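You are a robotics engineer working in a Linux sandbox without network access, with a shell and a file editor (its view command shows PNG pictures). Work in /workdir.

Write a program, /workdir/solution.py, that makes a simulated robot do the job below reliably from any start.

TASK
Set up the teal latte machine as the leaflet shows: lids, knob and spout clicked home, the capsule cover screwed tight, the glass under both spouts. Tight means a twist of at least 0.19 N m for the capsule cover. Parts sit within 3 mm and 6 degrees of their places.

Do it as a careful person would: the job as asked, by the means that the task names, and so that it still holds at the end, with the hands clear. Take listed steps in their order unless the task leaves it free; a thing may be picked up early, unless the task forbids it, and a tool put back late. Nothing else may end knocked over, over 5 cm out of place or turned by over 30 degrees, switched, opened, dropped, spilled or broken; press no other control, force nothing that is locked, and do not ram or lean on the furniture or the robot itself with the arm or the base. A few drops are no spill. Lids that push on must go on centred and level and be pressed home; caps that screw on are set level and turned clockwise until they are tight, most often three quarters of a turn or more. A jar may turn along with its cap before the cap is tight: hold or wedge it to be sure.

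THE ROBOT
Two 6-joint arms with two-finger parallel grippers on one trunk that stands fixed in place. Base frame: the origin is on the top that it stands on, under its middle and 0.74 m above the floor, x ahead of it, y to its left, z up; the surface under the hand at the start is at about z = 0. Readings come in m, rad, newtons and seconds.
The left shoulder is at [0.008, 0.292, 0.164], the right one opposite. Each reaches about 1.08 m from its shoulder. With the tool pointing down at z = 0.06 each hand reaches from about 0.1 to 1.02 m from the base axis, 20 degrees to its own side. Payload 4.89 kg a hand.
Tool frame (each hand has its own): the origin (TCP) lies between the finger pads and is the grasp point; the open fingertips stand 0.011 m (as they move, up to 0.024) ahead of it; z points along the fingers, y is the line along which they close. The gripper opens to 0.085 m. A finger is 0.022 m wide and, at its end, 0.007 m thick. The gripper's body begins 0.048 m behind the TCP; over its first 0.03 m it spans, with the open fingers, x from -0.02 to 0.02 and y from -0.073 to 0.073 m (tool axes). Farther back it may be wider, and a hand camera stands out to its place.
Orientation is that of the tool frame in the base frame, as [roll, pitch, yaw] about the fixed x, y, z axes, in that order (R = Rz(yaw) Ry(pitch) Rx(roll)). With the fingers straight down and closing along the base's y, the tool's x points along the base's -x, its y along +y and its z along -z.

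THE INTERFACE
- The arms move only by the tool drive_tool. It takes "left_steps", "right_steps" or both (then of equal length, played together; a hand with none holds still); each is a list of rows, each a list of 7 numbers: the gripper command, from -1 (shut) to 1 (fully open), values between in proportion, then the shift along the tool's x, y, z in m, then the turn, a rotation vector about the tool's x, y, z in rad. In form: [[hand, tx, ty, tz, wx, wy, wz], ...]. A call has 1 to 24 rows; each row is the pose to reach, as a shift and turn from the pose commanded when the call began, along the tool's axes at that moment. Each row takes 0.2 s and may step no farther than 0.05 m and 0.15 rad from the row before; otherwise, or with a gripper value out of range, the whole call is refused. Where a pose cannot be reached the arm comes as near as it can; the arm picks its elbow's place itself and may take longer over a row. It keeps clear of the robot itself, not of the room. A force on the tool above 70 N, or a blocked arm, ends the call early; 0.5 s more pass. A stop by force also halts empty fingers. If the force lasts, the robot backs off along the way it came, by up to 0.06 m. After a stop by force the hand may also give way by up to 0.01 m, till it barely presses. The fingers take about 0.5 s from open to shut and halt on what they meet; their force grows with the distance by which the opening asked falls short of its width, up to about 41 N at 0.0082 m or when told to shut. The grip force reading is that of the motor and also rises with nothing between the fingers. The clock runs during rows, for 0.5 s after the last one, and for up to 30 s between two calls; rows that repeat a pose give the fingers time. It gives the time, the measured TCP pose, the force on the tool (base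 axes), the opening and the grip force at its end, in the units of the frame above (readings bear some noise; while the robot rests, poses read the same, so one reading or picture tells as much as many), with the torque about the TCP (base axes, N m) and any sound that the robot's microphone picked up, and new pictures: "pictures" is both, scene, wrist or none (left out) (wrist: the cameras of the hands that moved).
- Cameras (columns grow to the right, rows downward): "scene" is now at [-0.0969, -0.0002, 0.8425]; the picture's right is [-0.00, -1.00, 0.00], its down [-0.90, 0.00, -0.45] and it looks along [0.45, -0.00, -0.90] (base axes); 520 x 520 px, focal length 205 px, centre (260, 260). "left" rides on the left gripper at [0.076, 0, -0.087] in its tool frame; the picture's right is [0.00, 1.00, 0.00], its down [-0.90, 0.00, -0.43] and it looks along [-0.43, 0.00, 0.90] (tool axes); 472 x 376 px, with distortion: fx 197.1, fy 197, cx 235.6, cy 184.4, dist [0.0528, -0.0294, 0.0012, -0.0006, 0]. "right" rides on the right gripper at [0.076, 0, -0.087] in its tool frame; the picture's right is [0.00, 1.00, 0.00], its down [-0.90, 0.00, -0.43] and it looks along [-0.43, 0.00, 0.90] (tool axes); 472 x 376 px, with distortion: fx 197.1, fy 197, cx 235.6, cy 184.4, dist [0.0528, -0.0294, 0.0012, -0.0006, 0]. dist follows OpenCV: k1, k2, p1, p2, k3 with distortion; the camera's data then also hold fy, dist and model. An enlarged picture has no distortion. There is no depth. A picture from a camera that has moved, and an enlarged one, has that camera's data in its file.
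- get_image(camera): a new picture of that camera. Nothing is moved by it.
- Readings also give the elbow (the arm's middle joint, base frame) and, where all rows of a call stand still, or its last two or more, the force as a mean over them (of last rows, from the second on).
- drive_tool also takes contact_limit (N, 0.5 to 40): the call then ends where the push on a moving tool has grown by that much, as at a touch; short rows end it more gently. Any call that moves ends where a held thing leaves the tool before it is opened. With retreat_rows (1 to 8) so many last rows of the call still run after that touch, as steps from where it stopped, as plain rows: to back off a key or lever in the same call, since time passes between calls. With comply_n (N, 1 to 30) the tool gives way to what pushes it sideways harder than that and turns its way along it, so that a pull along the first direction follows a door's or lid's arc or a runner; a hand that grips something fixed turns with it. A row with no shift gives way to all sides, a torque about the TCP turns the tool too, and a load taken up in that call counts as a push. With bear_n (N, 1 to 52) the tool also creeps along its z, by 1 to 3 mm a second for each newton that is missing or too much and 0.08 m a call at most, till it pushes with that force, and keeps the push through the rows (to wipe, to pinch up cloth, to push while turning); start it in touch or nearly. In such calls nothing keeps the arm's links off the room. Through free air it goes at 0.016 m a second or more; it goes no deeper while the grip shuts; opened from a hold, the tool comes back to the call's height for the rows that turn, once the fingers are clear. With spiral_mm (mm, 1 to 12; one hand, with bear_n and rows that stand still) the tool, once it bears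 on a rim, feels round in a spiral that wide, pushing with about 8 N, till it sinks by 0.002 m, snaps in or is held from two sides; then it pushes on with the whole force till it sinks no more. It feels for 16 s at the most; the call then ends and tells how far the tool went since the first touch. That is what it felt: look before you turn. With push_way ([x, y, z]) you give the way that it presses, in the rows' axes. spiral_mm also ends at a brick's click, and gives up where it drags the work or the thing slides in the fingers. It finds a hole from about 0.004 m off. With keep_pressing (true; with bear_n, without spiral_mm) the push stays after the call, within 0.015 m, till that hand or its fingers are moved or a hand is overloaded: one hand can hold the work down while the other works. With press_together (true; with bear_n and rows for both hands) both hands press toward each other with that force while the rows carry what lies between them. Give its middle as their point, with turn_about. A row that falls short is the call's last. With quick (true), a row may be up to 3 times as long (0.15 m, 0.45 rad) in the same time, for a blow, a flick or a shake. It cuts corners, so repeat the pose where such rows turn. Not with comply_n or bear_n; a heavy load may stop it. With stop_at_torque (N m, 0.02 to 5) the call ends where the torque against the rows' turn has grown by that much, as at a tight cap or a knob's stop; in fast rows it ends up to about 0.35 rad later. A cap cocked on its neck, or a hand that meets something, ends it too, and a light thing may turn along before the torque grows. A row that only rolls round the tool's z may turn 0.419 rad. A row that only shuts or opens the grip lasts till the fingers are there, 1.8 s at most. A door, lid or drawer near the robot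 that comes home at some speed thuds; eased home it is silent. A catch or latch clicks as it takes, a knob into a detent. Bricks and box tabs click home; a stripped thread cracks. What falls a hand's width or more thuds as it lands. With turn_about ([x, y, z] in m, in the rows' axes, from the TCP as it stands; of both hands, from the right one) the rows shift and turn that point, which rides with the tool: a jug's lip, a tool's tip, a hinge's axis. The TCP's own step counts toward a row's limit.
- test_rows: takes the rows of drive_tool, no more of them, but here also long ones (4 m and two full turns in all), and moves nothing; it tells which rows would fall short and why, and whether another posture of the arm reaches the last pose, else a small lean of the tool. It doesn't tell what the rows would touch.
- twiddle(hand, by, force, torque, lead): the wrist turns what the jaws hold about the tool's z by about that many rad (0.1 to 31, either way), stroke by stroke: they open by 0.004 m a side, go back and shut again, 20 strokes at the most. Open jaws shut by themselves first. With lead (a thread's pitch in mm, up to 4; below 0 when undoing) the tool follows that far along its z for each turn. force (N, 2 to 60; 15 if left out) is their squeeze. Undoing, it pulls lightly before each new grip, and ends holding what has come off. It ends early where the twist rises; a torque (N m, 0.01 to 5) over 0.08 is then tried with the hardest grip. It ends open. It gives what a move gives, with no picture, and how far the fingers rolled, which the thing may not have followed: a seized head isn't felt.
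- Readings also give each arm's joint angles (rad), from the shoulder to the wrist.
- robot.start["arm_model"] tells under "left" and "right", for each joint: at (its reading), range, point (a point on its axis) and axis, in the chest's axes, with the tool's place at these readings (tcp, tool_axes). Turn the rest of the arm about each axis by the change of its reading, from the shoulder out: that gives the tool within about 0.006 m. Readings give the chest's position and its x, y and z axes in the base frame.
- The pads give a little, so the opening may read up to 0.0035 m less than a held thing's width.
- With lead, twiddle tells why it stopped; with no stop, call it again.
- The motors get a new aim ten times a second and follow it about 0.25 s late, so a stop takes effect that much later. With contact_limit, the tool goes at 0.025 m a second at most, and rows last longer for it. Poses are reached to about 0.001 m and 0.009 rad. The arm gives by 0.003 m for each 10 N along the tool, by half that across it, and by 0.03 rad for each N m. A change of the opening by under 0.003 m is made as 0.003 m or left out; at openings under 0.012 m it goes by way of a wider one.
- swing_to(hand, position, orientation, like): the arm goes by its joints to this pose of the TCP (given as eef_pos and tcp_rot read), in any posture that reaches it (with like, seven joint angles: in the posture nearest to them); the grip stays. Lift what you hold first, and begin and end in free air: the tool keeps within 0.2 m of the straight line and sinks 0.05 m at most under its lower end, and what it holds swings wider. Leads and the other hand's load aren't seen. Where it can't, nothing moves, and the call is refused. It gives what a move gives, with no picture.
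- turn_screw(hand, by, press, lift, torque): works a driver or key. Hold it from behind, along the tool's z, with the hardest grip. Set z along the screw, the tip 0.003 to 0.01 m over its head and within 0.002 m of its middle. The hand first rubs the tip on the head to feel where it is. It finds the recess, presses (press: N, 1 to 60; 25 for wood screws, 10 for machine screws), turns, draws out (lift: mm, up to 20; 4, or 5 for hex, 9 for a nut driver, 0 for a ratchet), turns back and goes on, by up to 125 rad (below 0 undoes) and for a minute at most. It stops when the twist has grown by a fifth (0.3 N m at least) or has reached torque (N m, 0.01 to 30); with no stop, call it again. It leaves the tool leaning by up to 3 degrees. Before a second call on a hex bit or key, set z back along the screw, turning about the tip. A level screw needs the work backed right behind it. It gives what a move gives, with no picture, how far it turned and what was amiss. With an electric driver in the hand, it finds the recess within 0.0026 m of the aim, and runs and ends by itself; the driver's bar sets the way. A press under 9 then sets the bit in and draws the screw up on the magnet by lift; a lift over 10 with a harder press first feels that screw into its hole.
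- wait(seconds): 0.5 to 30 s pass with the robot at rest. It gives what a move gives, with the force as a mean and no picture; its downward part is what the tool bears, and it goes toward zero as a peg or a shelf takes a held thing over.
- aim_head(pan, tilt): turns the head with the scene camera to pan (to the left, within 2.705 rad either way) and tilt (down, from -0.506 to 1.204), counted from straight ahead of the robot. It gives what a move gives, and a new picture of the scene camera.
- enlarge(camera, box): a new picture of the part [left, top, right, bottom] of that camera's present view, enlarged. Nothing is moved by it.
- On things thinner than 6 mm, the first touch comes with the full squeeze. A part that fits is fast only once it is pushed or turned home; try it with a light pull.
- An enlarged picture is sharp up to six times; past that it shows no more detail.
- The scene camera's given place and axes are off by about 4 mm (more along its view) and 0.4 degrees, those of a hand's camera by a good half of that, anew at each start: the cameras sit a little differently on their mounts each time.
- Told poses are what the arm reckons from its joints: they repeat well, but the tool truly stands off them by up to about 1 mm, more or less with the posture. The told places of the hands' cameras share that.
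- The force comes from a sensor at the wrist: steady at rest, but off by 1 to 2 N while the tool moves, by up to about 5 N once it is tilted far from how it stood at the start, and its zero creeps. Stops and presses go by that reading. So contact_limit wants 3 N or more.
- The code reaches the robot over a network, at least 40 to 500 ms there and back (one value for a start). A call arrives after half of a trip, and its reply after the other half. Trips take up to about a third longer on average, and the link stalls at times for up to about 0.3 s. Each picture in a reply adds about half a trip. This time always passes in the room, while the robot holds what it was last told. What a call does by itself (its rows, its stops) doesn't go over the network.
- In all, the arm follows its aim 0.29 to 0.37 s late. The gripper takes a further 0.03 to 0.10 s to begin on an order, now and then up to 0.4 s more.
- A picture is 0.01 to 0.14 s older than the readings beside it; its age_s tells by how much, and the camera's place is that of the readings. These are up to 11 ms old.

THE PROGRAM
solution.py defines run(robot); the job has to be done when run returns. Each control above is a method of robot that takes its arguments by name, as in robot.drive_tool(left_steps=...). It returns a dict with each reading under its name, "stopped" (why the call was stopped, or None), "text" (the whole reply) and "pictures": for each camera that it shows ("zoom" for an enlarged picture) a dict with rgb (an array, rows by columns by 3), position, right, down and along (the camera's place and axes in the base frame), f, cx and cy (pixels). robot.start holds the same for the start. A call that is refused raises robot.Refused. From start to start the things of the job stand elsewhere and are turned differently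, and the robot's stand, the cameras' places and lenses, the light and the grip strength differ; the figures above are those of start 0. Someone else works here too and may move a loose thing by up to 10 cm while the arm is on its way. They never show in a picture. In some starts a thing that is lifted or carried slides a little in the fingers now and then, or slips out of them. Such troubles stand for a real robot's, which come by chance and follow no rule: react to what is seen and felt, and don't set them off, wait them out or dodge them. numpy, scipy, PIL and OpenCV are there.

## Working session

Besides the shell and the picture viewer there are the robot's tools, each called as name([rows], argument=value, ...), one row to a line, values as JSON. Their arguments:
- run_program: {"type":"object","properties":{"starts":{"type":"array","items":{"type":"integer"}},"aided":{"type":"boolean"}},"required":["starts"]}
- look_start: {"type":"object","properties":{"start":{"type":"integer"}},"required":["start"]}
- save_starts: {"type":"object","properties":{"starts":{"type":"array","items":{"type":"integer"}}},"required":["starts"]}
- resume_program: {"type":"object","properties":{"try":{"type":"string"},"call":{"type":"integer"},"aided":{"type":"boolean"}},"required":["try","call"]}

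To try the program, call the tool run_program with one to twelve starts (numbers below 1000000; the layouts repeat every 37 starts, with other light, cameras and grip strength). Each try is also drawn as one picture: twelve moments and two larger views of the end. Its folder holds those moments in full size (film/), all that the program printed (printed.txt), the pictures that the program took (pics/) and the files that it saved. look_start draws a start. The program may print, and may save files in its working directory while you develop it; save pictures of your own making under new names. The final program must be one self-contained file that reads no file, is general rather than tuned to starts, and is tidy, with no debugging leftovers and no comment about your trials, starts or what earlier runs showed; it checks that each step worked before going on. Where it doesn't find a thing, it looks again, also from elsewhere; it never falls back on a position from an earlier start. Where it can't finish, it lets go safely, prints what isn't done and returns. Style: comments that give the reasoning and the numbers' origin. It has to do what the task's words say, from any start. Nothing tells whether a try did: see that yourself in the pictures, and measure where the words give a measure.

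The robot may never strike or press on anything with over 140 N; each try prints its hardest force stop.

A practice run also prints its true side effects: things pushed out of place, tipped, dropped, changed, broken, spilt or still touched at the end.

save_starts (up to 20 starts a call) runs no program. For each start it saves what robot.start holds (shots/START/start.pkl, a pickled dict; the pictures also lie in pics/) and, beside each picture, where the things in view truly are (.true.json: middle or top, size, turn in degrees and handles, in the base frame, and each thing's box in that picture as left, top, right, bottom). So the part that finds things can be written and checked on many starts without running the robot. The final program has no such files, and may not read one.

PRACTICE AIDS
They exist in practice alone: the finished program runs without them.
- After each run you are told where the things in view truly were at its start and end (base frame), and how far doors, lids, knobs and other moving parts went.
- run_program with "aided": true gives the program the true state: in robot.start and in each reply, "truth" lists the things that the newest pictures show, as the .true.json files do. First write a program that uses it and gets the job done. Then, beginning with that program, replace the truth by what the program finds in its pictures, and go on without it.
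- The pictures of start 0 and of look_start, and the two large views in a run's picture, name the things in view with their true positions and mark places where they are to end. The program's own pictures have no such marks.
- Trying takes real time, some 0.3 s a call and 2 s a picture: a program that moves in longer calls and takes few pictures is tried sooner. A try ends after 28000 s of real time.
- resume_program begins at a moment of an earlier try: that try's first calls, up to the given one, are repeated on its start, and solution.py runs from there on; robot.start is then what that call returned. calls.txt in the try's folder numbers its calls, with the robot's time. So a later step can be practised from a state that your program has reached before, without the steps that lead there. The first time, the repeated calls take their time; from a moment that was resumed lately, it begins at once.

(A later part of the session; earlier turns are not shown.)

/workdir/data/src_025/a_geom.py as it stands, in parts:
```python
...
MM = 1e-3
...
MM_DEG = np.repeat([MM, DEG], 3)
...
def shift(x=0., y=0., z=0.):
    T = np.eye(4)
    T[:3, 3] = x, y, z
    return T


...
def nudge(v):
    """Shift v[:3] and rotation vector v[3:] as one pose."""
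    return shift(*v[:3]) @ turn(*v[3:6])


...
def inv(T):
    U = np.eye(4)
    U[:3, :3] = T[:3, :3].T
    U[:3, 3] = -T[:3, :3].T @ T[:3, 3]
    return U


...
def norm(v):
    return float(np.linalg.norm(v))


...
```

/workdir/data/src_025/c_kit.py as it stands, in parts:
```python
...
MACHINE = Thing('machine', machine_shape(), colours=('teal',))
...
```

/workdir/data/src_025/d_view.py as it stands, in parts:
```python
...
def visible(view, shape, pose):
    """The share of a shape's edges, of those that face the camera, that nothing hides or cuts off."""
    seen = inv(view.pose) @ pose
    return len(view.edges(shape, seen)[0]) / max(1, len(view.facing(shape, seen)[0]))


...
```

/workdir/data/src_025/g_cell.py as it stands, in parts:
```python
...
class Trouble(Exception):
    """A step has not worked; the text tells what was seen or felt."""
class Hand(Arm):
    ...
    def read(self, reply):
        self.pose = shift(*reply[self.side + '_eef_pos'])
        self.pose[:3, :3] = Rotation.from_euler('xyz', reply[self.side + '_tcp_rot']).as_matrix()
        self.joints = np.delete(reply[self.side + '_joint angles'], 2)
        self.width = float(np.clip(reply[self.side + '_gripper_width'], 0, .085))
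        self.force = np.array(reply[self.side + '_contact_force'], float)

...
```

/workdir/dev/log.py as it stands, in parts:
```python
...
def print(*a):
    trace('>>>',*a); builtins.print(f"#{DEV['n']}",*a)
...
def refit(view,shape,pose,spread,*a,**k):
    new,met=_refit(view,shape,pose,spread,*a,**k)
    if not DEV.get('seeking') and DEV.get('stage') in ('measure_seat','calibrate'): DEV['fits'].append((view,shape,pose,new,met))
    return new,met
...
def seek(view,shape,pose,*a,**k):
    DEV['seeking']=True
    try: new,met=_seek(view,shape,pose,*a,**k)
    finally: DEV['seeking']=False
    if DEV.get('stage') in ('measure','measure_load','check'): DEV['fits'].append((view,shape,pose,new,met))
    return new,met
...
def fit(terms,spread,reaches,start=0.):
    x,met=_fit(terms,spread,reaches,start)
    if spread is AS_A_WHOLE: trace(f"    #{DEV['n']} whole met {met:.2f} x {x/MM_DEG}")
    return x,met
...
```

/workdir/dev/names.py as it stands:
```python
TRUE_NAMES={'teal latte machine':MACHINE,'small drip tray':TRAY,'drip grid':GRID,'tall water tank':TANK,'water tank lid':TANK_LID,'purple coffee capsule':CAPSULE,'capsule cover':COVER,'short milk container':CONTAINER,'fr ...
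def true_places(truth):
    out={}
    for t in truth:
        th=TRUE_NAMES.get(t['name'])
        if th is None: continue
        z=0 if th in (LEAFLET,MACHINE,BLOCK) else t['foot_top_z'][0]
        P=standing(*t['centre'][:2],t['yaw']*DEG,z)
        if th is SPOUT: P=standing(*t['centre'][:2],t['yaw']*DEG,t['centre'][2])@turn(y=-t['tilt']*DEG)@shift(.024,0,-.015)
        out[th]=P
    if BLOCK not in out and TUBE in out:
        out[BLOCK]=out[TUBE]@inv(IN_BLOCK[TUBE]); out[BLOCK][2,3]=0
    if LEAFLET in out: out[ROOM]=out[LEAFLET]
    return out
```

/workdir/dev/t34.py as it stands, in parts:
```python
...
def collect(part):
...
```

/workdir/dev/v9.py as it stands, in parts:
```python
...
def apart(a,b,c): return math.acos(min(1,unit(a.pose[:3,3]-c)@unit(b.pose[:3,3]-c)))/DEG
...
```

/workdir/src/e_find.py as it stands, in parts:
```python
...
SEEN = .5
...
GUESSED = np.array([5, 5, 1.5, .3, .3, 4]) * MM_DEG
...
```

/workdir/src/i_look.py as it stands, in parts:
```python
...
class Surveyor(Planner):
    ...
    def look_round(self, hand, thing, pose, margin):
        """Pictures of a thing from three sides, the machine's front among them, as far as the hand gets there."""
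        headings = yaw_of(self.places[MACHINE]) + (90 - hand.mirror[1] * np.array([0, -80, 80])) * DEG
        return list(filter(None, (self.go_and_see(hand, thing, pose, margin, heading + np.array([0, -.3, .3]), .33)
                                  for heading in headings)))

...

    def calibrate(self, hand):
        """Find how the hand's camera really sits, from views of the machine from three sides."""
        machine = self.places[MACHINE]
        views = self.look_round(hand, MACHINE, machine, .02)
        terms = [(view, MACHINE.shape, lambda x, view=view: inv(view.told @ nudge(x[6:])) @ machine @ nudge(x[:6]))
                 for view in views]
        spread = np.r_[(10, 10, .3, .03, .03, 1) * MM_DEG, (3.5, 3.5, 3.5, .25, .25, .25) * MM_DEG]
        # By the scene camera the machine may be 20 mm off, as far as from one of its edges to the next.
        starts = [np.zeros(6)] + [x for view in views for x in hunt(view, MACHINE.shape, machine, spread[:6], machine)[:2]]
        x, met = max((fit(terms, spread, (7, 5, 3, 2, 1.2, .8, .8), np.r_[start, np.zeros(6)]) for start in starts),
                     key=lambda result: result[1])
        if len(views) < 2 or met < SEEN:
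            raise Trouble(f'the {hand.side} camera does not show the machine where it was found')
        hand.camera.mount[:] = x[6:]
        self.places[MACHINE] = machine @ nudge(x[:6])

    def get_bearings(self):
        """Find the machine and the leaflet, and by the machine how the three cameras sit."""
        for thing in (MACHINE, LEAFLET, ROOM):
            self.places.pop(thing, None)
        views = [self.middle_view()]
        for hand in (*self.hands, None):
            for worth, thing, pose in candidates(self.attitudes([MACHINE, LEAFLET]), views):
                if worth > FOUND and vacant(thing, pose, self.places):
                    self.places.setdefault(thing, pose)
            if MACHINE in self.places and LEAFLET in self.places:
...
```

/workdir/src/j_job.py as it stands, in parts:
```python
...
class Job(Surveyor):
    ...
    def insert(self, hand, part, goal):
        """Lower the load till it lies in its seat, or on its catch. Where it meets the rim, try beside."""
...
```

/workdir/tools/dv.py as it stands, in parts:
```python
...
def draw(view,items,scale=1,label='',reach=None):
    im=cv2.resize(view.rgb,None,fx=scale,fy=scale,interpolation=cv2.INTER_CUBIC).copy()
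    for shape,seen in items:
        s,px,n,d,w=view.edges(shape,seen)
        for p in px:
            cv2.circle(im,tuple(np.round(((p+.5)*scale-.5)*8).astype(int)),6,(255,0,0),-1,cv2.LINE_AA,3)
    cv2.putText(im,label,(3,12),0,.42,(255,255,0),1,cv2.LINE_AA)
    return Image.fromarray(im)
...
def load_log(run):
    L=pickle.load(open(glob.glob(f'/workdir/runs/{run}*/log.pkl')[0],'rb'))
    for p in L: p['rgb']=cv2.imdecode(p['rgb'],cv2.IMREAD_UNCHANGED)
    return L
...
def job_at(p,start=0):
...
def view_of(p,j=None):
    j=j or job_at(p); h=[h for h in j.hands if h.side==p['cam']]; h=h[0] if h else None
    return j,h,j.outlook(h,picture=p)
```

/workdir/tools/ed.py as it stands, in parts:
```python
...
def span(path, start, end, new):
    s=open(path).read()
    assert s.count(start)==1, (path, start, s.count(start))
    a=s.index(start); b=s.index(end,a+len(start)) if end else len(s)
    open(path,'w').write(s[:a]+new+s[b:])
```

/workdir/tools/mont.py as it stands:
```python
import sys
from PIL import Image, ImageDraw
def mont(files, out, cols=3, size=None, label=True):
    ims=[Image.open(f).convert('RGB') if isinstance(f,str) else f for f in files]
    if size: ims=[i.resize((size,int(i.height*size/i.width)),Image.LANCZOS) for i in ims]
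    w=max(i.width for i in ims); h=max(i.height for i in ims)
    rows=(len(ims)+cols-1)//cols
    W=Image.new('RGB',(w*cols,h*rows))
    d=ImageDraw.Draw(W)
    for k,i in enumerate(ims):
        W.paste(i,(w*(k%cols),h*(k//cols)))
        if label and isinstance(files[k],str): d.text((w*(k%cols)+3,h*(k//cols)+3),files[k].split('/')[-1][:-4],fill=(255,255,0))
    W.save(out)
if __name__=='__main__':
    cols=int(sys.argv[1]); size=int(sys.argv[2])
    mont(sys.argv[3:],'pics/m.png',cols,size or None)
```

run_program(starts=[296,297,301,303,304,306], aided=true)

```text
start 296: the program ran to its end; ended at 2099 s after 1347 calls; force stops 0; side effects: none; picture: runs/026_start296/film.png
truly, at the start (base frame, m): teal latte machine middle [0.373, -0.061, 0.092], turned -94.0 degrees; small drip tray middle [0.122, -0.079, 0.012], turned -168.0 degrees; drip grid middle [0.526, 0.214, 0.007], turned 114.0 degrees; tall water tank middle [0.259, 0.342, 0.07], turned -142.0 degrees; purple coffee capsule middle [0.152, -0.28, 0.013], turned 25.0 degrees; short milk container middle [0.468, -0.384, 0.048], turned 72.0 degrees; suction tube middle [0.273, -0.353, 0.069], turned -79.0 degrees; latte glass middle [0.171, 0.129, 0.038], turned -28.0 degrees; water tank lid middle [0.461, 0.332, 0.013], turned -142.0 degrees; capsule cover middle [0.222, 0.027, 0.023], turned -92.0 degrees; frothing lid middle [0.366, -0.378, 0.015], turned 92.0 degrees; froth knob middle [0.251, -0.424, 0.011], turned -26.0 degrees; milk spout middle [0.259, -0.282, 0.038], turned -79.0 degrees; leaflet middle [0.624, -0.07, 0.233], turned -90.0 degrees; letter d middle [0.443, -0.546, 0.038], turned -90.0 degrees; letter h middle [0.387, -0.546, 0.038], turned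 -90.0 degrees
truly, at the end (base frame, m): teal latte machine middle [0.373, -0.061, 0.092], turned -94.0 degrees; small drip tray middle [0.362, -0.148, 0.04], turned 49.0 degrees; drip grid middle [0.526, 0.214, 0.007], turned 114.0 degrees; tall water tank middle [0.259, 0.342, 0.07], turned -142.0 degrees; purple coffee capsule middle [0.427, -0.228, 0.015], turned -113.0 degrees; short milk container middle [0.339, 0.2, 0.048], turned -94.0 degrees; suction tube middle [0.273, -0.353, 0.069], turned -79.0 degrees; latte glass middle [0.171, 0.129, 0.038], turned -28.0 degrees; water tank lid middle [0.461, 0.332, 0.013], turned -142.0 degrees; capsule cover middle [0.398, -0.065, 0.198], turned -164.0 degrees; frothing lid middle [0.366, -0.378, 0.015], turned 92.0 degrees; froth knob middle [0.251, -0.424, 0.011], turned -26.0 degrees; milk spout middle [0.259, -0.282, 0.038], turned -79.0 degrees; leaflet middle [0.624, -0.07, 0.233], turned -90.0 degrees; drying block middle [0.264, -0.308, 0.018], turned -79.0 degrees; letter d middle [0.443, -0.546, 0.038], turned -90.0 degrees
FAIL #0 318s drip tray -> [109, 16, 40] foot 28 tilt 0 
FAIL #130 549s water tank 
FAIL #583 45s capsule -> [163, 65, 15] foot -14 tilt 107 
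OK   #636 595s capsule cover -> [146, -191, 22] foot -12 tilt 147 ['TRUTH MOVED capsule cover [0.1, -0.121, 0.028] -> [0.093, -0 x1', 'capsule cover lies otherwise than it seemed. x1', 'right hand was stopped in row 6 (right hand): the force on t x5', 'right hand was stopped in row 7 (right hand): the force on t x1']
FAIL #978 591s milk container ['TRUTH MOVED small drip tray [0.381, -0.171, 0.04] -> [0.337, x1', 'right hand fell short of its goal. x1', 'TRUTH MOVED small drip tray [0.337, -0.132, 0.049] -> [0.362 x1', 'right hand was stopped in row 3 (right hand): the force on t x1']
off: 11
calls 1347 time 2098 cpu 574

start 297: the program ran to its end; ended at 2315 s after 1221 calls; force stops 0; side effects: none; picture: runs/026_start297/film.png
truly, at the start (base frame, m): teal latte machine middle [0.397, -0.015, 0.092], turned -91.0 degrees; small drip tray middle [0.4, 0.21, 0.012], turned 13.0 degrees; drip grid middle [0.138, 0.123, 0.007], turned -12.0 degrees; tall water tank middle [0.337, 0.421, 0.07], turned 115.0 degrees; purple coffee capsule middle [0.449, -0.221, 0.013], turned -43.0 degrees; short milk container middle [0.242, -0.334, 0.048], turned -25.0 degrees; suction tube middle [0.342, -0.299, 0.069], turned -86.0 degrees; latte glass middle [0.223, 0.138, 0.038], turned 163.0 degrees; water tank lid middle [0.509, 0.303, 0.013], turned -126.0 degrees; capsule cover middle [0.265, 0.239, 0.023], turned 126.0 degrees; frothing lid middle [0.221, -0.078, 0.015], turned -42.0 degrees; froth knob middle [0.344, -0.417, 0.011], turned -25.0 degrees; milk spout middle [0.337, -0.227, 0.038], turned -86.0 degrees; leaflet middle [0.624, -0.02, 0.233], turned -90.0 degrees; drying block middle [0.339, -0.252, 0.018], turned -86.0 degrees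; letter d middle [0.443, -0.496, 0.038], turned -90.0 degrees
truly, at the end (base frame, m): teal latte machine middle [0.397, -0.015, 0.092], turned -91.0 degrees; small drip tray middle [0.352, -0.018, 0.02], turned -91.0 degrees; drip grid middle [0.352, -0.018, 0.033], turned -91.0 degrees; tall water tank middle [0.419, 0.075, 0.082], turned -91.0 degrees; short milk container middle [0.351, -0.11, 0.06], turned -91.0 degrees; latte glass middle [0.351, -0.018, 0.078], turned -64.0 degrees; water tank lid middle [0.419, 0.075, 0.159], turned -91.0 degrees; capsule cover middle [0.422, -0.019, 0.198], turned -23.0 degrees; frothing lid middle [0.351, -0.11, 0.116], turned -91.0 degrees; froth knob middle [0.355, -0.124, 0.142], turned -96.0 degrees; milk spout middle [0.338, -0.06, 0.134], turned -90.0 degrees; leaflet middle [0.624, -0.02, 0.233], turned -90.0 degrees; drying block middle [0.339, -0.252, 0.018], turned -86.0 degrees; letter d middle [0.443, -0.496, 0.038], turned -90.0 degrees; letter h middle [0.387, -0.496, 0.038], turned -90.0 degrees; letter e middle [0.443, -0.542, 0.038], turned -90.0 degrees
OK   #136 67s water tank -> [-122, 32, 98] foot 28 tilt 0 
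OK   #188 164s tank lid -> [137, 55, 41] foot 28 tilt 0 
OK   #289 99s capsule -> [-119, -120, 13] foot 0 tilt 0 
OK   #372 363s capsule cover -> [230, 0, 28] foot -11 tilt 111 ['TRUTH MOVED capsule cover [0.481, -0.341, 0.027] -> [0.477,  x1']
OK   #554 76s milk container -> [-109, -82, 76] foot 28 tilt 0 
OK   #597 151s frothing lid -> [-108, -113, 29] foot -3 tilt 30 
OK   #674 222s suction tube -> [109, -171, 6] foot -6 tilt 88 ['suction tube does not show where it was. x1']
OK   #788 249s froth knob -> [201, 10, 11] foot 0 tilt 180 ['TRUTH MOVED froth knob [0.46, -0.321, 0.014] -> [0.454, -0.3 x1']
OK   #939 607s milk spout -> [176, 68, 11] foot -10 tilt 168 ['TRUTH MOVED milk spout [0.491, -0.369, 0.03] -> [0.475, -0.3 x1']
off: []
calls 1221 time 2315 cpu 741

start 301: the program ran to its end; ended at 2101 s after 946 calls; force stops 0; side effects: ts rail tipped; ts rail was pushed out of place; lm knob is still touched; picture: runs/026_start301/film.png
truly, at the start (base frame, m): teal latte machine middle [0.407, 0.072, 0.092], turned -87.0 degrees; small drip tray middle [0.209, 0.085, 0.012], turned 105.0 degrees; drip grid middle [0.217, -0.019, 0.007], turned -70.0 degrees; tall water tank middle [0.49, 0.337, 0.07], turned 102.0 degrees; purple coffee capsule middle [0.263, -0.261, 0.013], turned -55.0 degrees; short milk container middle [0.435, -0.127, 0.048], turned 0.0 degrees; suction tube middle [0.381, -0.293, 0.069], turned -71.0 degrees; latte glass middle [0.136, 0.315, 0.038], turned -4.0 degrees; water tank lid middle [0.315, 0.303, 0.013], turned -174.0 degrees; capsule cover middle [0.149, 0.175, 0.023], turned 159.0 degrees; frothing lid middle [0.157, -0.109, 0.015], turned -13.0 degrees; froth knob middle [0.282, -0.139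, 0.011], turned -66.0 degrees; milk spout middle [0.358, -0.224, 0.038], turned -71.0 degrees; leaflet middle [0.624, 0.03, 0.233], turned -90.0 degrees; letter d middle [0.443, -0.446, 0.038], turned -90.0 degrees; letter e middle [0.443, -0.492, 0.038], turned -90.0 degrees
truly, at the end (base frame, m): teal latte machine middle [0.407, 0.072, 0.092], turned -87.0 degrees; small drip tray middle [0.362, 0.067, 0.02], turned -87.0 degrees; drip grid middle [0.362, 0.067, 0.033], turned 93.0 degrees; tall water tank middle [0.422, 0.164, 0.082], turned 93.0 degrees; short milk container middle [0.368, -0.026, 0.06], turned 93.0 degrees; water tank lid middle [0.422, 0.164, 0.159], turned -87.0 degrees; capsule cover middle [0.432, 0.071, 0.198], turned 145.0 degrees; frothing lid middle [0.368, -0.026, 0.116], turned -87.0 degrees; froth knob middle [0.24, -0.199, 0.109], turned -99.0 degrees; milk spout middle [0.358, -0.224, 0.038], turned -71.0 degrees; five-slot rail middle [0.361, -0.159, 0.014], turned 16.0 degrees; drying block middle [0.366, -0.249, 0.018], turned -71.0 degrees; letter h middle [0.387, -0.446, 0.038], turned -90.0 degrees; letter d middle [0.443, -0.446, 0.038], turned -90.0 degrees; letter i middle [0.387, -0.492, 0.038], turned -90.0 degrees; leaflet middle [0.624, 0.03, 0.233], turned -90.0 degrees
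OK   #0 294s drip tray -> [-114, -124, 12] foot 0 tilt 0 
OK   #136 187s drip grid -> [-109, -49, 35] foot 28 tilt 0 
OK   #272 262s tank lid -> [126, -37, 41] foot 28 tilt 0 
OK   #414 322s capsule cover -> [-70, -225, 22] foot -12 tilt 147 
OK   #549 68s milk container -> [107, -71, 76] foot 28 tilt 0 
OK   #627 230s suction tube -> [-132, -177, 6] foot -6 tilt 88 
FAIL #713 511s froth knob -> [137, 55, 39] foot 28 tilt 0 ['froth knob lies otherwise than it seemed. x1', 'right hand was stopped in row 9 (right hand): the force on t x1', 'right hand was stopped in row 7 (right hand): the force on t x1', 'fingers met something on their way down to the froth knob. x1']
off: ['froth knob 210.0 mm -0 deg', 'milk spout 265.7 mm 16 deg', 'glass 337.7 mm 0 deg']
calls 946 time 2100 cpu 499

start 303: the program ran to its end; ended at 2604 s after 1199 calls; force stops 0; side effects: none; picture: runs/026_start303/film.png
truly, at the start (base frame, m): teal latte machine middle [0.385, 0.027, 0.092], turned -90.0 degrees; small drip tray middle [0.171, 0.298, 0.012], turned 87.0 degrees; drip grid middle [0.119, -0.094, 0.007], turned 123.0 degrees; tall water tank middle [0.512, 0.283, 0.07], turned -120.0 degrees; purple coffee capsule middle [0.438, -0.175, 0.013], turned 145.0 degrees; short milk container middle [0.307, -0.35, 0.048], turned 97.0 degrees; suction tube middle [0.271, -0.246, 0.069], turned -89.0 degrees; latte glass middle [0.371, 0.255, 0.038], turned 26.0 degrees; water tank lid middle [0.177, 0.109, 0.013], turned 177.0 degrees; capsule cover middle [0.21, 0.005, 0.023], turned -43.0 degrees; frothing lid middle [0.469, -0.316, 0.015], turned 134.0 degrees; froth knob middle [0.174, -0.201, 0.011], turned 72.0 degrees; milk spout middle [0.27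, -0.173, 0.038], turned -89.0 degrees; leaflet middle [0.623, -0.024, 0.233], turned -88.0 degrees; letter d middle [0.443, -0.496, 0.038], turned -90.0 degrees; letter h middle [0.387, -0.496, 0.038], turned -90.0 degrees
truly, at the end (base frame, m): teal latte machine middle [0.385, 0.027, 0.092], turned -90.0 degrees; small drip tray middle [0.34, 0.024, 0.02], turned 90.0 degrees; drip grid middle [0.34, 0.024, 0.033], turned -90.0 degrees; tall water tank middle [0.406, 0.118, 0.082], turned 90.0 degrees; purple coffee capsule middle [0.41, 0.024, 0.188], turned -21.0 degrees; short milk container middle [0.307, -0.35, 0.048], turned 97.0 degrees; suction tube middle [0.271, -0.246, 0.069], turned -89.0 degrees; latte glass middle [0.371, 0.255, 0.038], turned 26.0 degrees; water tank lid middle [0.406, 0.118, 0.159], turned 90.0 degrees; capsule cover middle [0.41, 0.024, 0.198], turned -22.0 degrees; frothing lid middle [0.469, -0.316, 0.015], turned 134.0 degrees; froth knob middle [0.174, -0.201, 0.011], turned 72.0 degrees; milk spout middle [0.27, -0.173, 0.038], turned -89.0 degrees; leaflet middle [0.623, -0.024, 0.233], turned -88.0 degrees; letter d middle [0.443, -0.496, 0.038], turned -90.0 degrees; letter h middle [0.387, -0.496, 0.038], turned -90.0 degrees
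OK   #0 432s drip tray -> [190, -11, 12] foot 0 tilt 0 
OK   #230 266s drip grid -> [-167, 38, 17] foot -2 tilt 27 
OK   #425 181s tank lid -> [-70, -121, 27] foot -2 tilt 23 
OK   #520 377s capsule -> [109, -239, 15] foot -9 tilt 107 
FAIL #800 1287s capsule cover -> [62, -88, 51] foot 24 tilt 8 ['capsule cover is nowhere to be seen. x3']
off: 6
calls 1199 time 2604 cpu 872

start 304: the program ran to its end; ended at 832 s after 294 calls; force stops 0; side effects: none; picture: runs/026_start304/film.png
truly, at the start (base frame, m): teal latte machine middle [0.306, -0.015, 0.092], turned -88.0 degrees; small drip tray middle [0.204, 0.197, 0.012], turned -115.0 degrees; drip grid middle [0.402, 0.263, 0.007], turned -13.0 degrees; tall water tank middle [0.308, 0.213, 0.07], turned -75.0 degrees; purple coffee capsule middle [0.171, 0.033, 0.013], turned 124.0 degrees; short milk container middle [0.064, -0.163, 0.048], turned -138.0 degrees; suction tube middle [0.213, -0.319, 0.069], turned -84.0 degrees; latte glass middle [0.164, 0.296, 0.038], turned 147.0 degrees; water tank lid middle [0.388, 0.396, 0.013], turned -138.0 degrees; capsule cover middle [0.065, 0.089, 0.023], turned -151.0 degrees; frothing lid middle [0.32, -0.34, 0.015], turned -113.0 degrees; froth knob middle [0.429, -0.283, 0.011], turned 117.0 degrees; milk spout middle [0.206, -0.247, 0.038], turned -84.0 degrees; leaflet middle [0.519, -0.027, 0.233], turned -89.0 degrees; letter d middle [0.343, -0.496, 0.038], turned -90.0 degrees; letter e middle [0.343, -0.542, 0.038], turned -90.0 degrees
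truly, at the end (base frame, m): teal latte machine middle [0.306, -0.015, 0.092], turned -88.0 degrees; small drip tray middle [0.204, 0.197, 0.012], turned -115.0 degrees; drip grid middle [0.402, 0.263, 0.007], turned -13.0 degrees; tall water tank middle [0.308, 0.213, 0.07], turned -75.0 degrees; purple coffee capsule middle [0.171, 0.033, 0.013], turned 124.0 degrees; short milk container middle [0.064, -0.163, 0.048], turned -138.0 degrees; suction tube middle [0.213, -0.319, 0.069], turned -84.0 degrees; latte glass middle [0.164, 0.296, 0.038], turned 147.0 degrees; water tank lid middle [0.388, 0.396, 0.013], turned -138.0 degrees; capsule cover middle [0.065, 0.089, 0.023], turned -151.0 degrees; frothing lid middle [0.32, -0.34, 0.015], turned -113.0 degrees; froth knob middle [0.429, -0.283, 0.011], turned 117.0 degrees; milk spout middle [0.206, -0.247, 0.038], turned -84.0 degrees; drying block middle [0.209, -0.273, 0.018], turned -84.0 degrees; leaflet middle [0.519, -0.027, 0.233], turned -89.0 degrees; letter h middle [0.287, -0.496, 0.038], turned -90.0 degrees
FAIL #0 831s drip tray ['right camera does not show the machine where it was found. x13']
off: 12
calls 294 time 831 cpu 348

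start 306: the program ran to its end; ended at 2298 s after 1042 calls; force stops 0; side effects: none; picture: runs/026_start306/film.png
truly, at the start (base frame, m): teal latte machine middle [0.351, -0.01, 0.092], turned -91.0 degrees; small drip tray middle [0.37, 0.405, 0.012], turned -63.0 degrees; drip grid middle [0.172, 0.292, 0.007], turned -68.0 degrees; tall water tank middle [0.41, 0.256, 0.07], turned -180.0 degrees; purple coffee capsule middle [0.188, 0.162, 0.013], turned -131.0 degrees; short milk container middle [0.125, -0.08, 0.048], turned 163.0 degrees; suction tube middle [0.204, -0.31, 0.069], turned -121.0 degrees; latte glass middle [0.152, 0.076, 0.038], turned 179.0 degrees; water tank lid middle [0.519, 0.377, 0.013], turned -40.0 degrees; capsule cover middle [0.296, 0.288, 0.023], turned -116.0 degrees; frothing lid middle [0.387, -0.345, 0.015], turned -177.0 degrees; froth knob middle [0.198, -0.17, 0.011], turned -64.0 degrees; milk spout middle [0.241, -0.248, 0.038], turned -121.0 degrees; leaflet middle [0.574, -0.02, 0.233], turned -90.0 degrees; letter d middle [0.393, -0.496, 0.038], turned -90.0 degrees; drying block middle [0.227, -0.27, 0.018], turned -121.0 degrees
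truly, at the end (base frame, m): teal latte machine middle [0.351, -0.01, 0.092], turned -91.0 degrees; small drip tray middle [0.306, -0.013, 0.02], turned 89.0 degrees; drip grid middle [0.307, -0.014, 0.033], turned -91.0 degrees; tall water tank middle [0.374, 0.08, 0.082], turned 89.0 degrees; short milk container middle [0.305, -0.105, 0.06], turned 88.0 degrees; suction tube middle [0.308, -0.12, 0.083], turned -166.0 degrees; latte glass middle [0.306, -0.013, 0.078], turned -77.0 degrees; water tank lid middle [0.374, 0.08, 0.159], turned -91.0 degrees; capsule cover middle [0.376, -0.014, 0.198], turned -141.0 degrees; frothing lid middle [0.305, -0.105, 0.116], turned -92.0 degrees; froth knob middle [0.308, -0.119, 0.142], turned -98.0 degrees; milk spout middle [0.293, -0.054, 0.134], turned -91.0 degrees; drying block middle [0.227, -0.27, 0.018], turned -121.0 degrees; leaflet middle [0.574, -0.02, 0.233], turned -90.0 degrees; letter h middle [0.337, -0.496, 0.038], turned -90.0 degrees; letter d middle [0.393, -0.496, 0.038], turned -90.0 degrees
OK   #0 340s drip tray -> [184, -9, 12] foot 0 tilt 0 
OK   #142 252s drip grid -> [-98, -100, 21] foot -2 tilt 28 ['left hand was stopped in row 5 (left hand): the force on the x1']
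OK   #265 109s water tank -> [130, 46, 98] foot 28 tilt 0 ['left hand was stopped in row 5 (left hand): the force on the x1']
OK   #328 143s tank lid -> [151, -121, 13] foot 0 tilt 0 ['TRUTH MOVED froth knob [0.198, -0.17, 0.011] -> [0.189, -0.1 x1']
OK   #459 327s capsule cover -> [92, -83, 51] foot 28 tilt 0 
OK   #556 108s milk container ['TRUTH MOVED short milk container [0.125, -0.08, 0.048] -> [0 x1', 'milk container does not show where it was. x1']
OK   #613 344s frothing lid -> [-157, -80, 28] foot -4 tilt 50 
OK   #751 173s suction tube -> [118, -175, 6] foot -7 tilt 88 
OK   #831 273s froth knob -> [204, 32, 11] foot 0 tilt 180 ['right hand was stopped in row 21 (right hand): the force on  x1']
off: []
calls 1042 time 2298 cpu 554
```

```bash
cd /workdir; grep -v "^        0\.\|review" runs/026_start304/trace.txt | head -40 | cut -c1-200; cat > /tmp/t.py <<'E'
exec(open('/workdir/tools/dv.py').read())
L=load_log('026_start304'); ims=[]
S=[p for p in L if p['cam']!='scene' and p['n']<24]
for p in S:
    j,h,v=view_of(p); M=true_places(p['truth'].values())[MACHINE]
    P,met=refit(v,MACHINE.shape,j.places[MACHINE],GUESSED,(7,5,3,2,1.2,.8,.8))
    print(p['n'],p['cam'],met,(P[:3,3]-M[:3,3])*1e3,visible(v,MACHINE.shape,P))
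    ims.append(draw(v,[(MACHINE.shape,inv(v.pose)@P)],1,f'{p["n"]} {p["cam"]} {met:.2f}'))
mont(ims,'pics/m.png',3,520)
E
python3 /tmp/t.py
```

```text
#0 t=0 == get_bearings
    #1 search 3 rests, 1 views, 6.0 s
    #1 search 1 rests, 1 views, 0.9 s
#1 t=0 == tiles
    #7 search 13 rests, 6 views, 13.8 s
#7 t=0 == calibrate left
#7 t=0 == go_and_see left machine    
#10 t=30 == go_and_see left machine    
#12 t=35 == go_and_see left machine    
    mount [ 1.55 -0.04 -2.61] [-0.   -0.24 -0.2 ] machine vs truth [-0.02 -0.07 -0.11] -0.4 leaflet vs truth [ 0.69 -4.84  0.  ] -0.2
#15 t=43 == calibrate right
#15 t=43 == go_and_see right machine    
#18 t=53 == go_and_see right machine    
#20 t=57 == go_and_see right machine    
    mount [0. 0. 0.] [0. 0. 0.] machine vs truth [-0.02 -0.07 -0.11] -0.4 leaflet vs truth [ 0.69 -4.84  0.  ] -0.2
    mount [0. 0. 0.] [0. 0. 0.] machine vs truth [-0.02 -0.07 -0.11] -0.4 leaflet vs truth [ 0.69 -4.84  0.  ] -0.2
>>> Trouble: the right camera does not show the machine where it was found.
#22 t=63 == back_off
#22 t=63 == get_bearings
    #23 search 3 rests, 1 views, 5.9 s
    #25 search 3 rests, 2 views, 1.7 s
#25 t=63 == tiles
    #31 search 13 rests, 6 views, 12.7 s
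#31 t=63 == calibrate left
#31 t=63 == go_and_see left machine    
#34 t=96 == go_and_see left machine    
#36 t=101 == go_and_see left machine    
    mount [ 1.53  0.19 -2.67] [ 0.03 -0.27 -0.21] machine vs truth [ 0.09 -0.05 -0.06] -0.4 leaflet vs truth [-0.32 -5.33  0.  ] 0.0
#39 t=109 == calibrate right
#39 t=109 == go_and_see right machine    
#42 t=119 == go_and_see right machine    
#44 t=123 == go_and_see right machine    
    mount [0. 0. 0.] [0. 0. 0.] machine vs truth [ 0.09 -0.05 -0.06] -0.4 leaflet vs truth [-0.32 -5.33  0.  ] 0.0
    mount [0. 0. 0.] [0. 0. 0.] machine vs truth [ 0.09 -0.05 -0.06] -0.4 leaflet vs truth [-0.32 -5.33  0.  ] 0.0
>>> Trouble: the right camera does not show the machine where it was found.
#46 t=129 == back_off
#46 t=129 == get_bearings
    #47 search 3 rests, 1 views, 6.4 s
    #49 search 3 rests, 2 views, 1.7 s
#49 t=129 == tiles
10 left 0.7173231035165166 [ 0.95  1.02 -1.79] 1.0
12 left 0.7291221797958201 [ 0.55 -2.02 -0.89] 1.0
15 left 0.7553458531605839 [ 0.08  1.29 -2.4 ] 1.0
18 right 0.4110853690092005 [ 0.51  4.1  -0.53] 1.0
20 right 0.3791514671260801 [ 0.49  0.31 -1.13] 1.0
22 right 0.3856760389245511 [ 5.41  0.58 -2.06] 1.0
```

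View /workdir/pics/m.png

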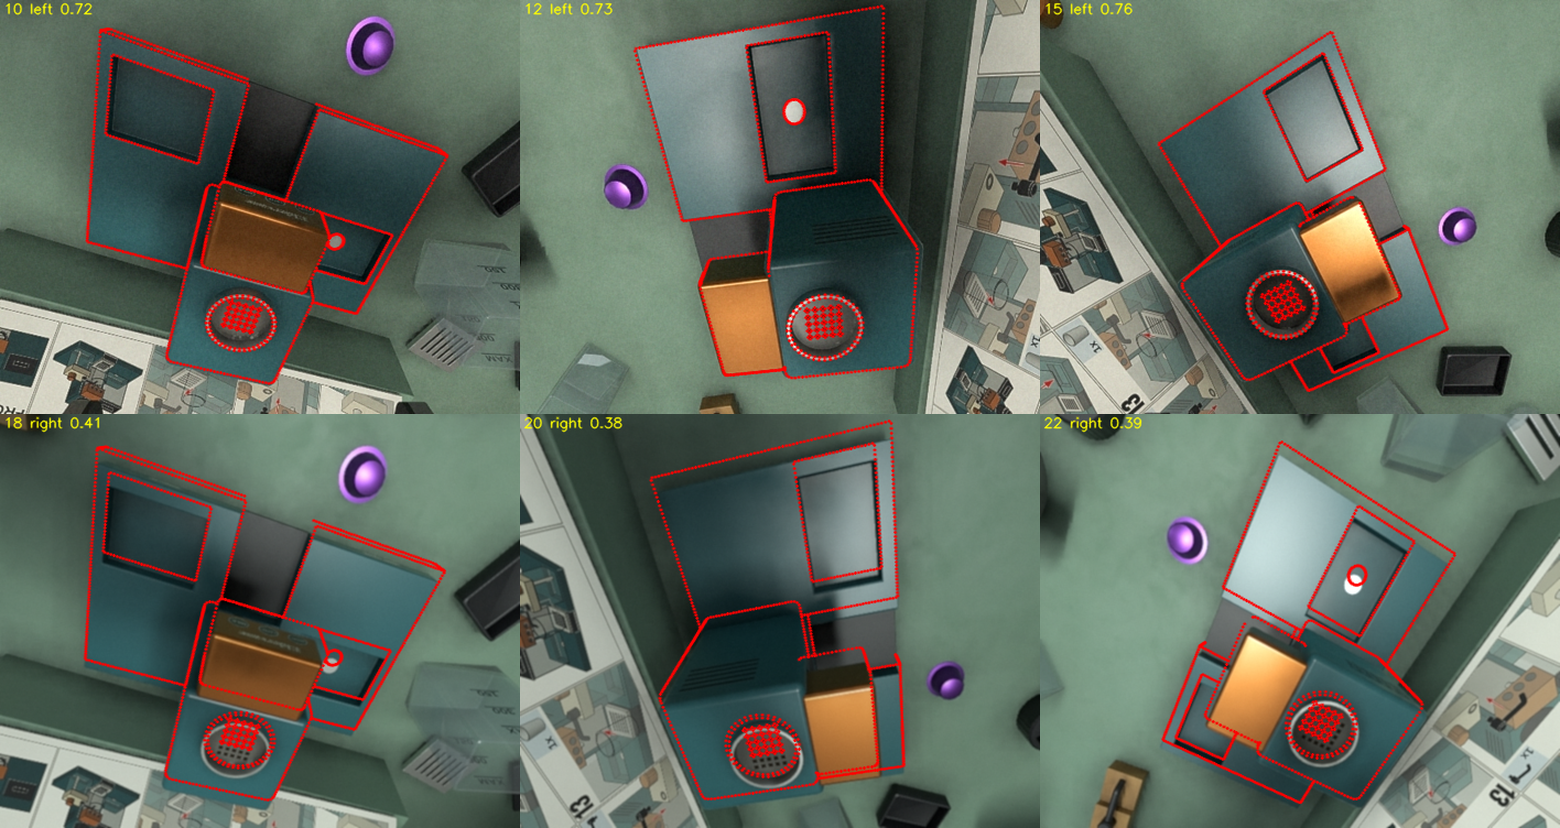

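```bash
cd /workdir && python3 - <<'E'
import sys; sys.path.insert(0,'tools')
from ed import *
span('src/i_look.py','''    def calibrate(self, hand):''','''        hand.camera.mount[:] = x[6:]''','''    def calibrate(self, hand):
        """Find how the hand's camera really sits, from views of the machine from three sides."""
        machine = self.places[MACHINE]
        views = self.look_round(hand, MACHINE, machine, .02)
        if len(views) < 2:
            raise Trouble(f'the {hand.side} hand finds no way round the machine')
        spread = np.r_[(10, 10, .3, .03, .03, 1) * MM_DEG, (3.5, 3.5, 3.5, .25, .25, .25) * MM_DEG]
        # The machine may be 20 mm off and the camera 10 mm, as far as from one edge to the next. Each picture
        # by itself shows the sum of both errors; the camera's share turns with the hand, which tells them apart.
        shares, sums, starts = [], [], [np.zeros(12)]
        for view in views:
            found, _ = seek(view, MACHINE.shape, machine, (GUESSED, spread[:6]), machine, 0)
            shares.append(np.c_[(inv(view.told) @ machine)[:2, :2], -np.eye(2)])
            sums.append((inv(view.pose) @ found - inv(view.told) @ machine)[:2, 3])
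            starts.append(np.r_[(inv(machine) @ found)[:3, 3], np.zeros(9)])
        for some in (views, *itertools.combinations(views, 2)):
            share, total = (np.concatenate([rows[views.index(view)] for view in some]) for rows in (shares, sums))
            starts.append(np.eye(12)[:, [0, 1, 6, 7]] @ np.linalg.lstsq(share, total, rcond=None)[0])
        terms = [(view, MACHINE.shape, lambda x, view=view: inv(view.told @ nudge(x[6:])) @ machine @ nudge(x[:6]))
                 for view in views]
        x, met = max((fit(terms, spread, (7, 5, 3, 2, 1.2, .8, .8), start) for start in starts),
                     key=lambda result: result[1])
        if met < SEEN:
            raise Trouble(f'the {hand.side} camera does not show the machine where it was found')
''')
E
cat > dev/c1.py <<'E'
exec(open('/workdir/tools/dv.py').read())
import time,gc
rng=np.random.default_rng(int(sys.argv[1]))
for run in sys.argv[2:]:
    L=pickle.load(open(glob.glob(f'/workdir/runs/{run}*/log.pkl')[0],'rb'))[:20]; gc.collect()
    for p in L: p['rgb']=cv2.imdecode(p['rgb'],cv2.IMREAD_UNCHANGED)
    for side in ('left','right'):
        S=[p for p in L if p['cam']==side and p['stage']=='go_and_see'][:3]
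        M=true_places(S[0]['truth'].values())[MACHINE]; out=[]
        for trial in range(3):
            j=job_at(S[0]); h=j.hands[side=='right']; h.camera.mount[:]=0
            d=nudge(np.r_[rng.normal(0,3,3),rng.normal(0,.25,3)]*MM_DEG*(trial>0)); V=[]
            for p in S:
                v=view_of(p)[2]; v.told=v.told@d; v.mount=h.camera.mount; v.places=j.places; V.append(v)
            j.places[MACHINE]=shift(*rng.normal(0,7,2)*MM*(trial>0))@j.places[MACHINE]
            j.look_round=lambda *a: V; t0=time.time()
            try: j.calibrate(h); out.append(f"{norm(j.places[MACHINE][:3,3]-M[:3,3])*1e3:.1f} {(d@nudge(h.camera.mount))[:3,3]*1e3} {time.time()-t0:.0f}s")
            except Trouble: out.append(f'FAIL {d[:3,3]*1e3}')
        print(run,side,*out,sep=' | ',flush=True)
E
(timeout 200 python3 dev/c1.py 1 026_start304 026_start296 025_start265 025_start270 > /tmp/a.txt 2>&1 & timeout 200 python3 dev/c1.py 2 026_start304 025_start259 025_start262 025_start268 > /tmp/b.txt 2>&1; wait); cat /tmp/a.txt /tmp/b.txt; awk 'length>120{print FILENAME": "FNR": "length}' src/*.py
```

```text
026_start304 | left | 0.1 [ 1.55 -0.04 -2.61] 4s | 0.1 [ 1.68 -0.02 -2.61] 4s | 0.1 [ 1.49 -0.05 -2.62] 4s
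026_start304 | right | 0.3 [-2.35 -6.7  -5.88] 4s | 0.3 [-2.65 -6.65 -5.88] 4s | 0.3 [-2.38 -6.74 -5.9 ] 4s
026_start296 | left | 0.3 [ 0.1  -1.69 -4.43] 4s | 0.3 [ 0.21 -1.7  -4.46] 4s | 0.3 [ 0.53 -1.7  -4.43] 4s
026_start296 | right | 0.6 [ 2.67 -1.34 -4.02] 4s | 0.6 [ 2.68 -1.38 -4.08] 4s | 0.6 [ 2.66 -1.33 -4.01] 4s
025_start265 | left | 0.5 [-0.67  0.44  0.94] 4s | 0.6 [-1.24  0.39  0.89] 4s | 0.5 [-0.24  0.46  0.94] 4s
025_start265 | right | 0.4 [ 1.65 -3.67  2.6 ] 4s | 0.4 [ 1.77 -3.63  2.62] 4s | 0.4 [ 2.32 -3.77  2.52] 4s
025_start270 | left | 1.4 [-1.43 -2.18  4.24] 4s | 1.4 [-1.04 -2.13  4.28] 4s | 1.4 [-1.35 -2.17  4.24] 4s
025_start270 | right | 0.6 [-2.89 -2.6  -2.51] 4s | 0.6 [-2.96 -2.59 -2.45] 4s | 0.6 [-2.51 -2.59 -2.5 ] 4s
026_start304 | left | 0.1 [ 1.55 -0.04 -2.61] 4s | 0.2 [ 1.45 -0.07 -2.58] 4s | 0.1 [ 1.46 -0.08 -2.61] 4s
026_start304 | right | 0.3 [-2.35 -6.7  -5.88] 4s | 0.3 [-2.04 -6.65 -5.86] 4s | 0.3 [-1.98 -6.68 -5.92] 4s
025_start259 | left | 1.0 [ 1.56 -4.88 -1.68] 4s | 1.0 [ 1.51 -4.89 -1.7 ] 4s | 1.0 [ 1.42 -4.95 -1.74] 4s
025_start259 | right | 0.6 [-0.33  1.34  0.97] 4s | 0.6 [-0.24  1.33  0.99] 4s | 0.6 [-0.5   1.27  0.99] 4s
025_start262 | left | 0.6 [ 0.04 -5.21 -2.67] 4s | 0.6 [-1.02 -5.15 -2.66] 4s | 0.6 [ 1.13 -5.28 -2.66] 4s
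025_start262 | right | 0.4 [-1.73 -0.99 -1.93] 4s | 0.4 [-2.4  -1.04 -1.98] 4s | 0.4 [-1.3  -0.98 -1.9 ] 4s
025_start268 | left | 0.9 [ 0.14  1.62 -5.14] 4s | 0.9 [ 0.23  1.61 -5.16] 4s | 0.9 [-0.11  1.57 -5.16] 4s
025_start268 | right | 0.5 [ 1.3  -0.25 -1.  ] 4s | 0.6 [ 0.16  0.48 -0.44] 4s | 0.5 [ 0.3  -0.34 -1.11] 4s
src/c_kit.py: 146: 121
src/c_kit.py: 228: 122
src/e_find.py: 123: 124
src/e_find.py: 252: 122
src/e_find.py: 270: 121
src/f_arm.py: 64: 121
src/h_plan.py: 15: 121
src/h_plan.py: 117: 121
src/h_plan.py: 155: 121
src/h_plan.py: 166: 121
src/i_look.py: 161: 122
src/i_look.py: 229: 121
```

```bash
cd /workdir && echo --301; grep -v "^        0\.\|review\|go_and_see\|search" runs/026_start301/trace.txt | awk '/SPILL froth knob/{f=1} f' | cut -c1-190 | head -70
```

```text
--301
#737 == SPILL froth knob at 138 56
#738 t=1616 == lose froth knob 
    landed froth knob -> [137, 55, 39] foot 28 tilt 0
>>> Trouble: the froth knob has slipped out of the fingers.
#740 t=1620 == back_off
#746 t=1632 == tiles
    #755 identify froth knob -> 0.51 froth knob [ 215.83 -512.15   14.  ] lean 90 vs truth [-253.17 -450.15  -14.  ] 0.0
#755 t=1645 == detour froth knob
#755 t=1645 == righting froth knob
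#755 t=1645 == righting froth knob 
#755 t=1645 == take froth knob [right cost 6.3 tilt 0 w 22 BENCH]
    #759 identify froth knob -> 0.61 froth knob [ 215.2  -490.58   14.  ] lean 90 vs truth [-253.8  -428.58  -14.  ] -0.0
    #759 measure froth knob met 0.66 moved [-0.92 -0.29  0.12] [ 0.05 -0.    0.  ] vs truth [-254.09 -450.45  -13.88] -0.0
    #759 measure froth knob met 0.65 moved [-1.17  0.82  0.11] [-0.25 -0.    0.  ] vs truth [-254.13 -450.47  -13.89] 0.0
    #759 measure froth knob met 0.68 moved [-1.28  0.71  0.11] [-0.3  0.  -0. ] vs truth [-253.8  -428.58  -13.89] 0.0
    #759 measure froth knob met 0.26 moved [ 0.94  0.61 -0.01] [0. 0. 0.] vs truth [-254.3  -449.67   -6.01] 0.0
>>> Trouble: the froth knob lies otherwise than it seemed.
#759 t=1660 == back_off
#765 t=1666 == detour froth knob
#765 t=1666 == righting froth knob
#765 t=1666 == take froth knob [right cost 9.3 tilt 45 w 28 BENCH]
    #768 identify froth knob -> 0.50 froth knob [ 214.92 -492.74   14.  ] lean 90 vs truth [-254.08 -430.74  -14.  ] -0.0
    #768 measure froth knob met 0.54 moved [-0.42 -2.14  0.07] [-0.16  0.    0.  ] vs truth [-254.22 -430.72  -13.93] 0.0
    #768 measure froth knob met 0.54 moved [ 0.05 -0.35  0.09] [0.22 0.   0.  ] vs truth [-254.46 -452.29  -13.91] -0.0
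    #768 measure froth knob met 0.55 moved [-0.02 -0.8   0.09] [-0. -0.  0.] vs truth [-254.08 -430.74  -13.91] -0.0
    #768 measure froth knob met 0.31 moved [ 0.01 -0.76 -0.01] [-0.  0.  0.] vs truth [-254.28 -459.21   -6.01] 0.0
    #768 measure froth knob met 0.54 moved [-0.42 -2.14  0.07] [-0.16  0.    0.  ] vs truth [-254.22 -430.72  -13.93] 0.0
    #771 measure froth knob met 0.52 moved [ 0.21 -0.71  0.14] [0.25 0.   0.  ] vs truth [-254.01 -431.42  -13.86] 0.0
    #775 measure_load froth knob met 0.51 moved [ 0.08  3.63 -4.6 ] [-0.3   9.4  -0.02] vs truth [-254.   -427.41   20.94] 0.0
#779 t=1690 == hand_on froth knob [right cost 9.3 tilt 45 w 28 BENCH] 
#779 t=1690 == set_down right 
    #783 measure_load froth knob met 0.54 moved [ 0.24  0.07 -2.36] [0.1  8.32 0.09] vs truth [-228.38 -137.67    9.43] 0.0
    #784 t=1712 drive_tool right p=[ 246.2 -170.6   36.9] F=[ 0.5  5.1 -5.8] M=[-1.01  0.19  0.02] w=28.1 ff=44.9 stopped in row 9 (right hand): TOUCH
>>> Trouble: the right hand was stopped in row 9 (right hand): the force on the tool changed by as much as was asked.
#784 t=1712 == back_off
#786 t=1716 == hand_on froth knob [right cost 9.3 tilt 45 w 28 BENCH] 
#786 t=1716 == set_down right 
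    #788 measure_load froth knob met 0.56 moved [-0.01  0.03  0.01] [-0.01  0.    0.  ] vs truth [-229.02 -138.03   11.97] -0.0
    #789 t=1723 drive_tool right p=[ 246.4 -170.3   38.2] F=[-0.1  6.1 -6. ] M=[-1.11  0.15  0.13] w=28.1 ff=45.5 stopped in row 7 (right hand): TOUCH
>>> Trouble: the right hand was stopped in row 7 (right hand): the force on the tool changed by as much as was asked.
#789 t=1723 == back_off
#791 t=1727 == hand_on froth knob [right cost 9.3 tilt 45 w 28 BENCH] 
#791 t=1727 == parking right
#791 t=1727 == set_down right 
    #793 measure_load froth knob met 0.49 moved [-0.11  0.   -0.02] [ 0.04  0.01 -0.01] vs truth [-239.98 -138.45   26.08] 0.0
    #795 t=1740 drive_tool right p=[ 254.8 -199.3   40. ] F=[-0.8  1.6 -1.3] M=[-0.24 -0.04  0.13] w=28.1 ff=44.8 stopped in row 11 (right hand): TOUCH
#797 t=1744 == lose froth knob 
    #801 identify froth knob -> 0.46 froth knob [ 239.27 -201.16   14.  ] lean 90 vs truth [-229.73 -139.16  -14.  ] -0.0
#801 t=1744 == detour froth knob
#801 t=1744 == righting froth knob
#801 t=1744 == take froth knob [left cost 4.1 tilt 45 w 28 BENCH]
    #806 identify froth knob -> 0.44 froth knob [ 242.69 -205.57   14.  ] lean 90 vs truth [-226.31 -143.57  -14.  ] -0.0
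    #806 measure froth knob met 0.47 moved [ 3.47 -4.39  0.08] [-0.69  0.   -0.  ] vs truth [-226.25 -143.55  -13.92] -0.0
    #806 measure froth knob met 0.47 moved [ 0.09 -0.97  0.  ] [ 0.63  0.   -0.  ] vs truth [-226.31 -143.57  -14.  ] 0.0
    #806 measure froth knob met 0.47 moved [-4.5  -0.93  0.09] [ 1.47 -0.   -0.  ] vs truth [-232.18 -122.44  -13.91] -0.0
    #806 measure froth knob met 0.17 moved [ 0.17 -0.35 -0.01] [-0.  0.  0.] vs truth [-216.87 -124.91   -6.01] 0.0
    #806 measure froth knob met 0.47 moved [ 3.25 -4.48 -0.23] [ 0.35  0.   -0.  ] vs truth [-226.47 -143.64  -14.23] 0.0
    #808 t=1772 drive_tool left p=[ 235.3 -178.7   51.3] F=[0.8 1.6 2.1] M=[-0.14 -0.03 -0.04] w=40.2 ff=0.1 stopped in row 3 (left hand): TOUCH
#808 t=1772 == lose froth knob 
>>> Trouble: the fingers met something on their way down to the froth knob.
#808 t=1772 == back_off
    #813 identify froth knob -> 0.34 froth knob [ 242.53 -205.89   14.  ] lean 90 vs truth [-226.47 -143.89  -14.  ] -0.0
    #818 identify froth knob -> 0.33 froth knob [ 244.79 -183.33   14.  ] lean 90 vs truth [-224.21 -121.33  -14.  ] 0.0
#820 t=1804 == tiles
    #827 identify froth knob -> 0.36 froth knob [ 490.79 -137.03   14.  ] lean 90 vs truth [ 21.79 -75.03 -14.  ] -0.0
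    #829 identify froth knob -> 0.27 froth knob [ 486.96 -138.37   14.  ] lean 90 vs truth [ 17.96 -76.37 -14.  ] -0.0
    #835 rummage froth knob 3 views at [ 487.39 -138.5    14.  ] -> 0.53 lean 177 off [ 0.73  0.76 -2.88] true tilt 0 9 s
#835 t=1831 == detour froth knob
#835 t=1831 == righting froth knob
#835 t=1831 == take froth knob [left cost 7.5 tilt 60 w 28 BENCH]
```

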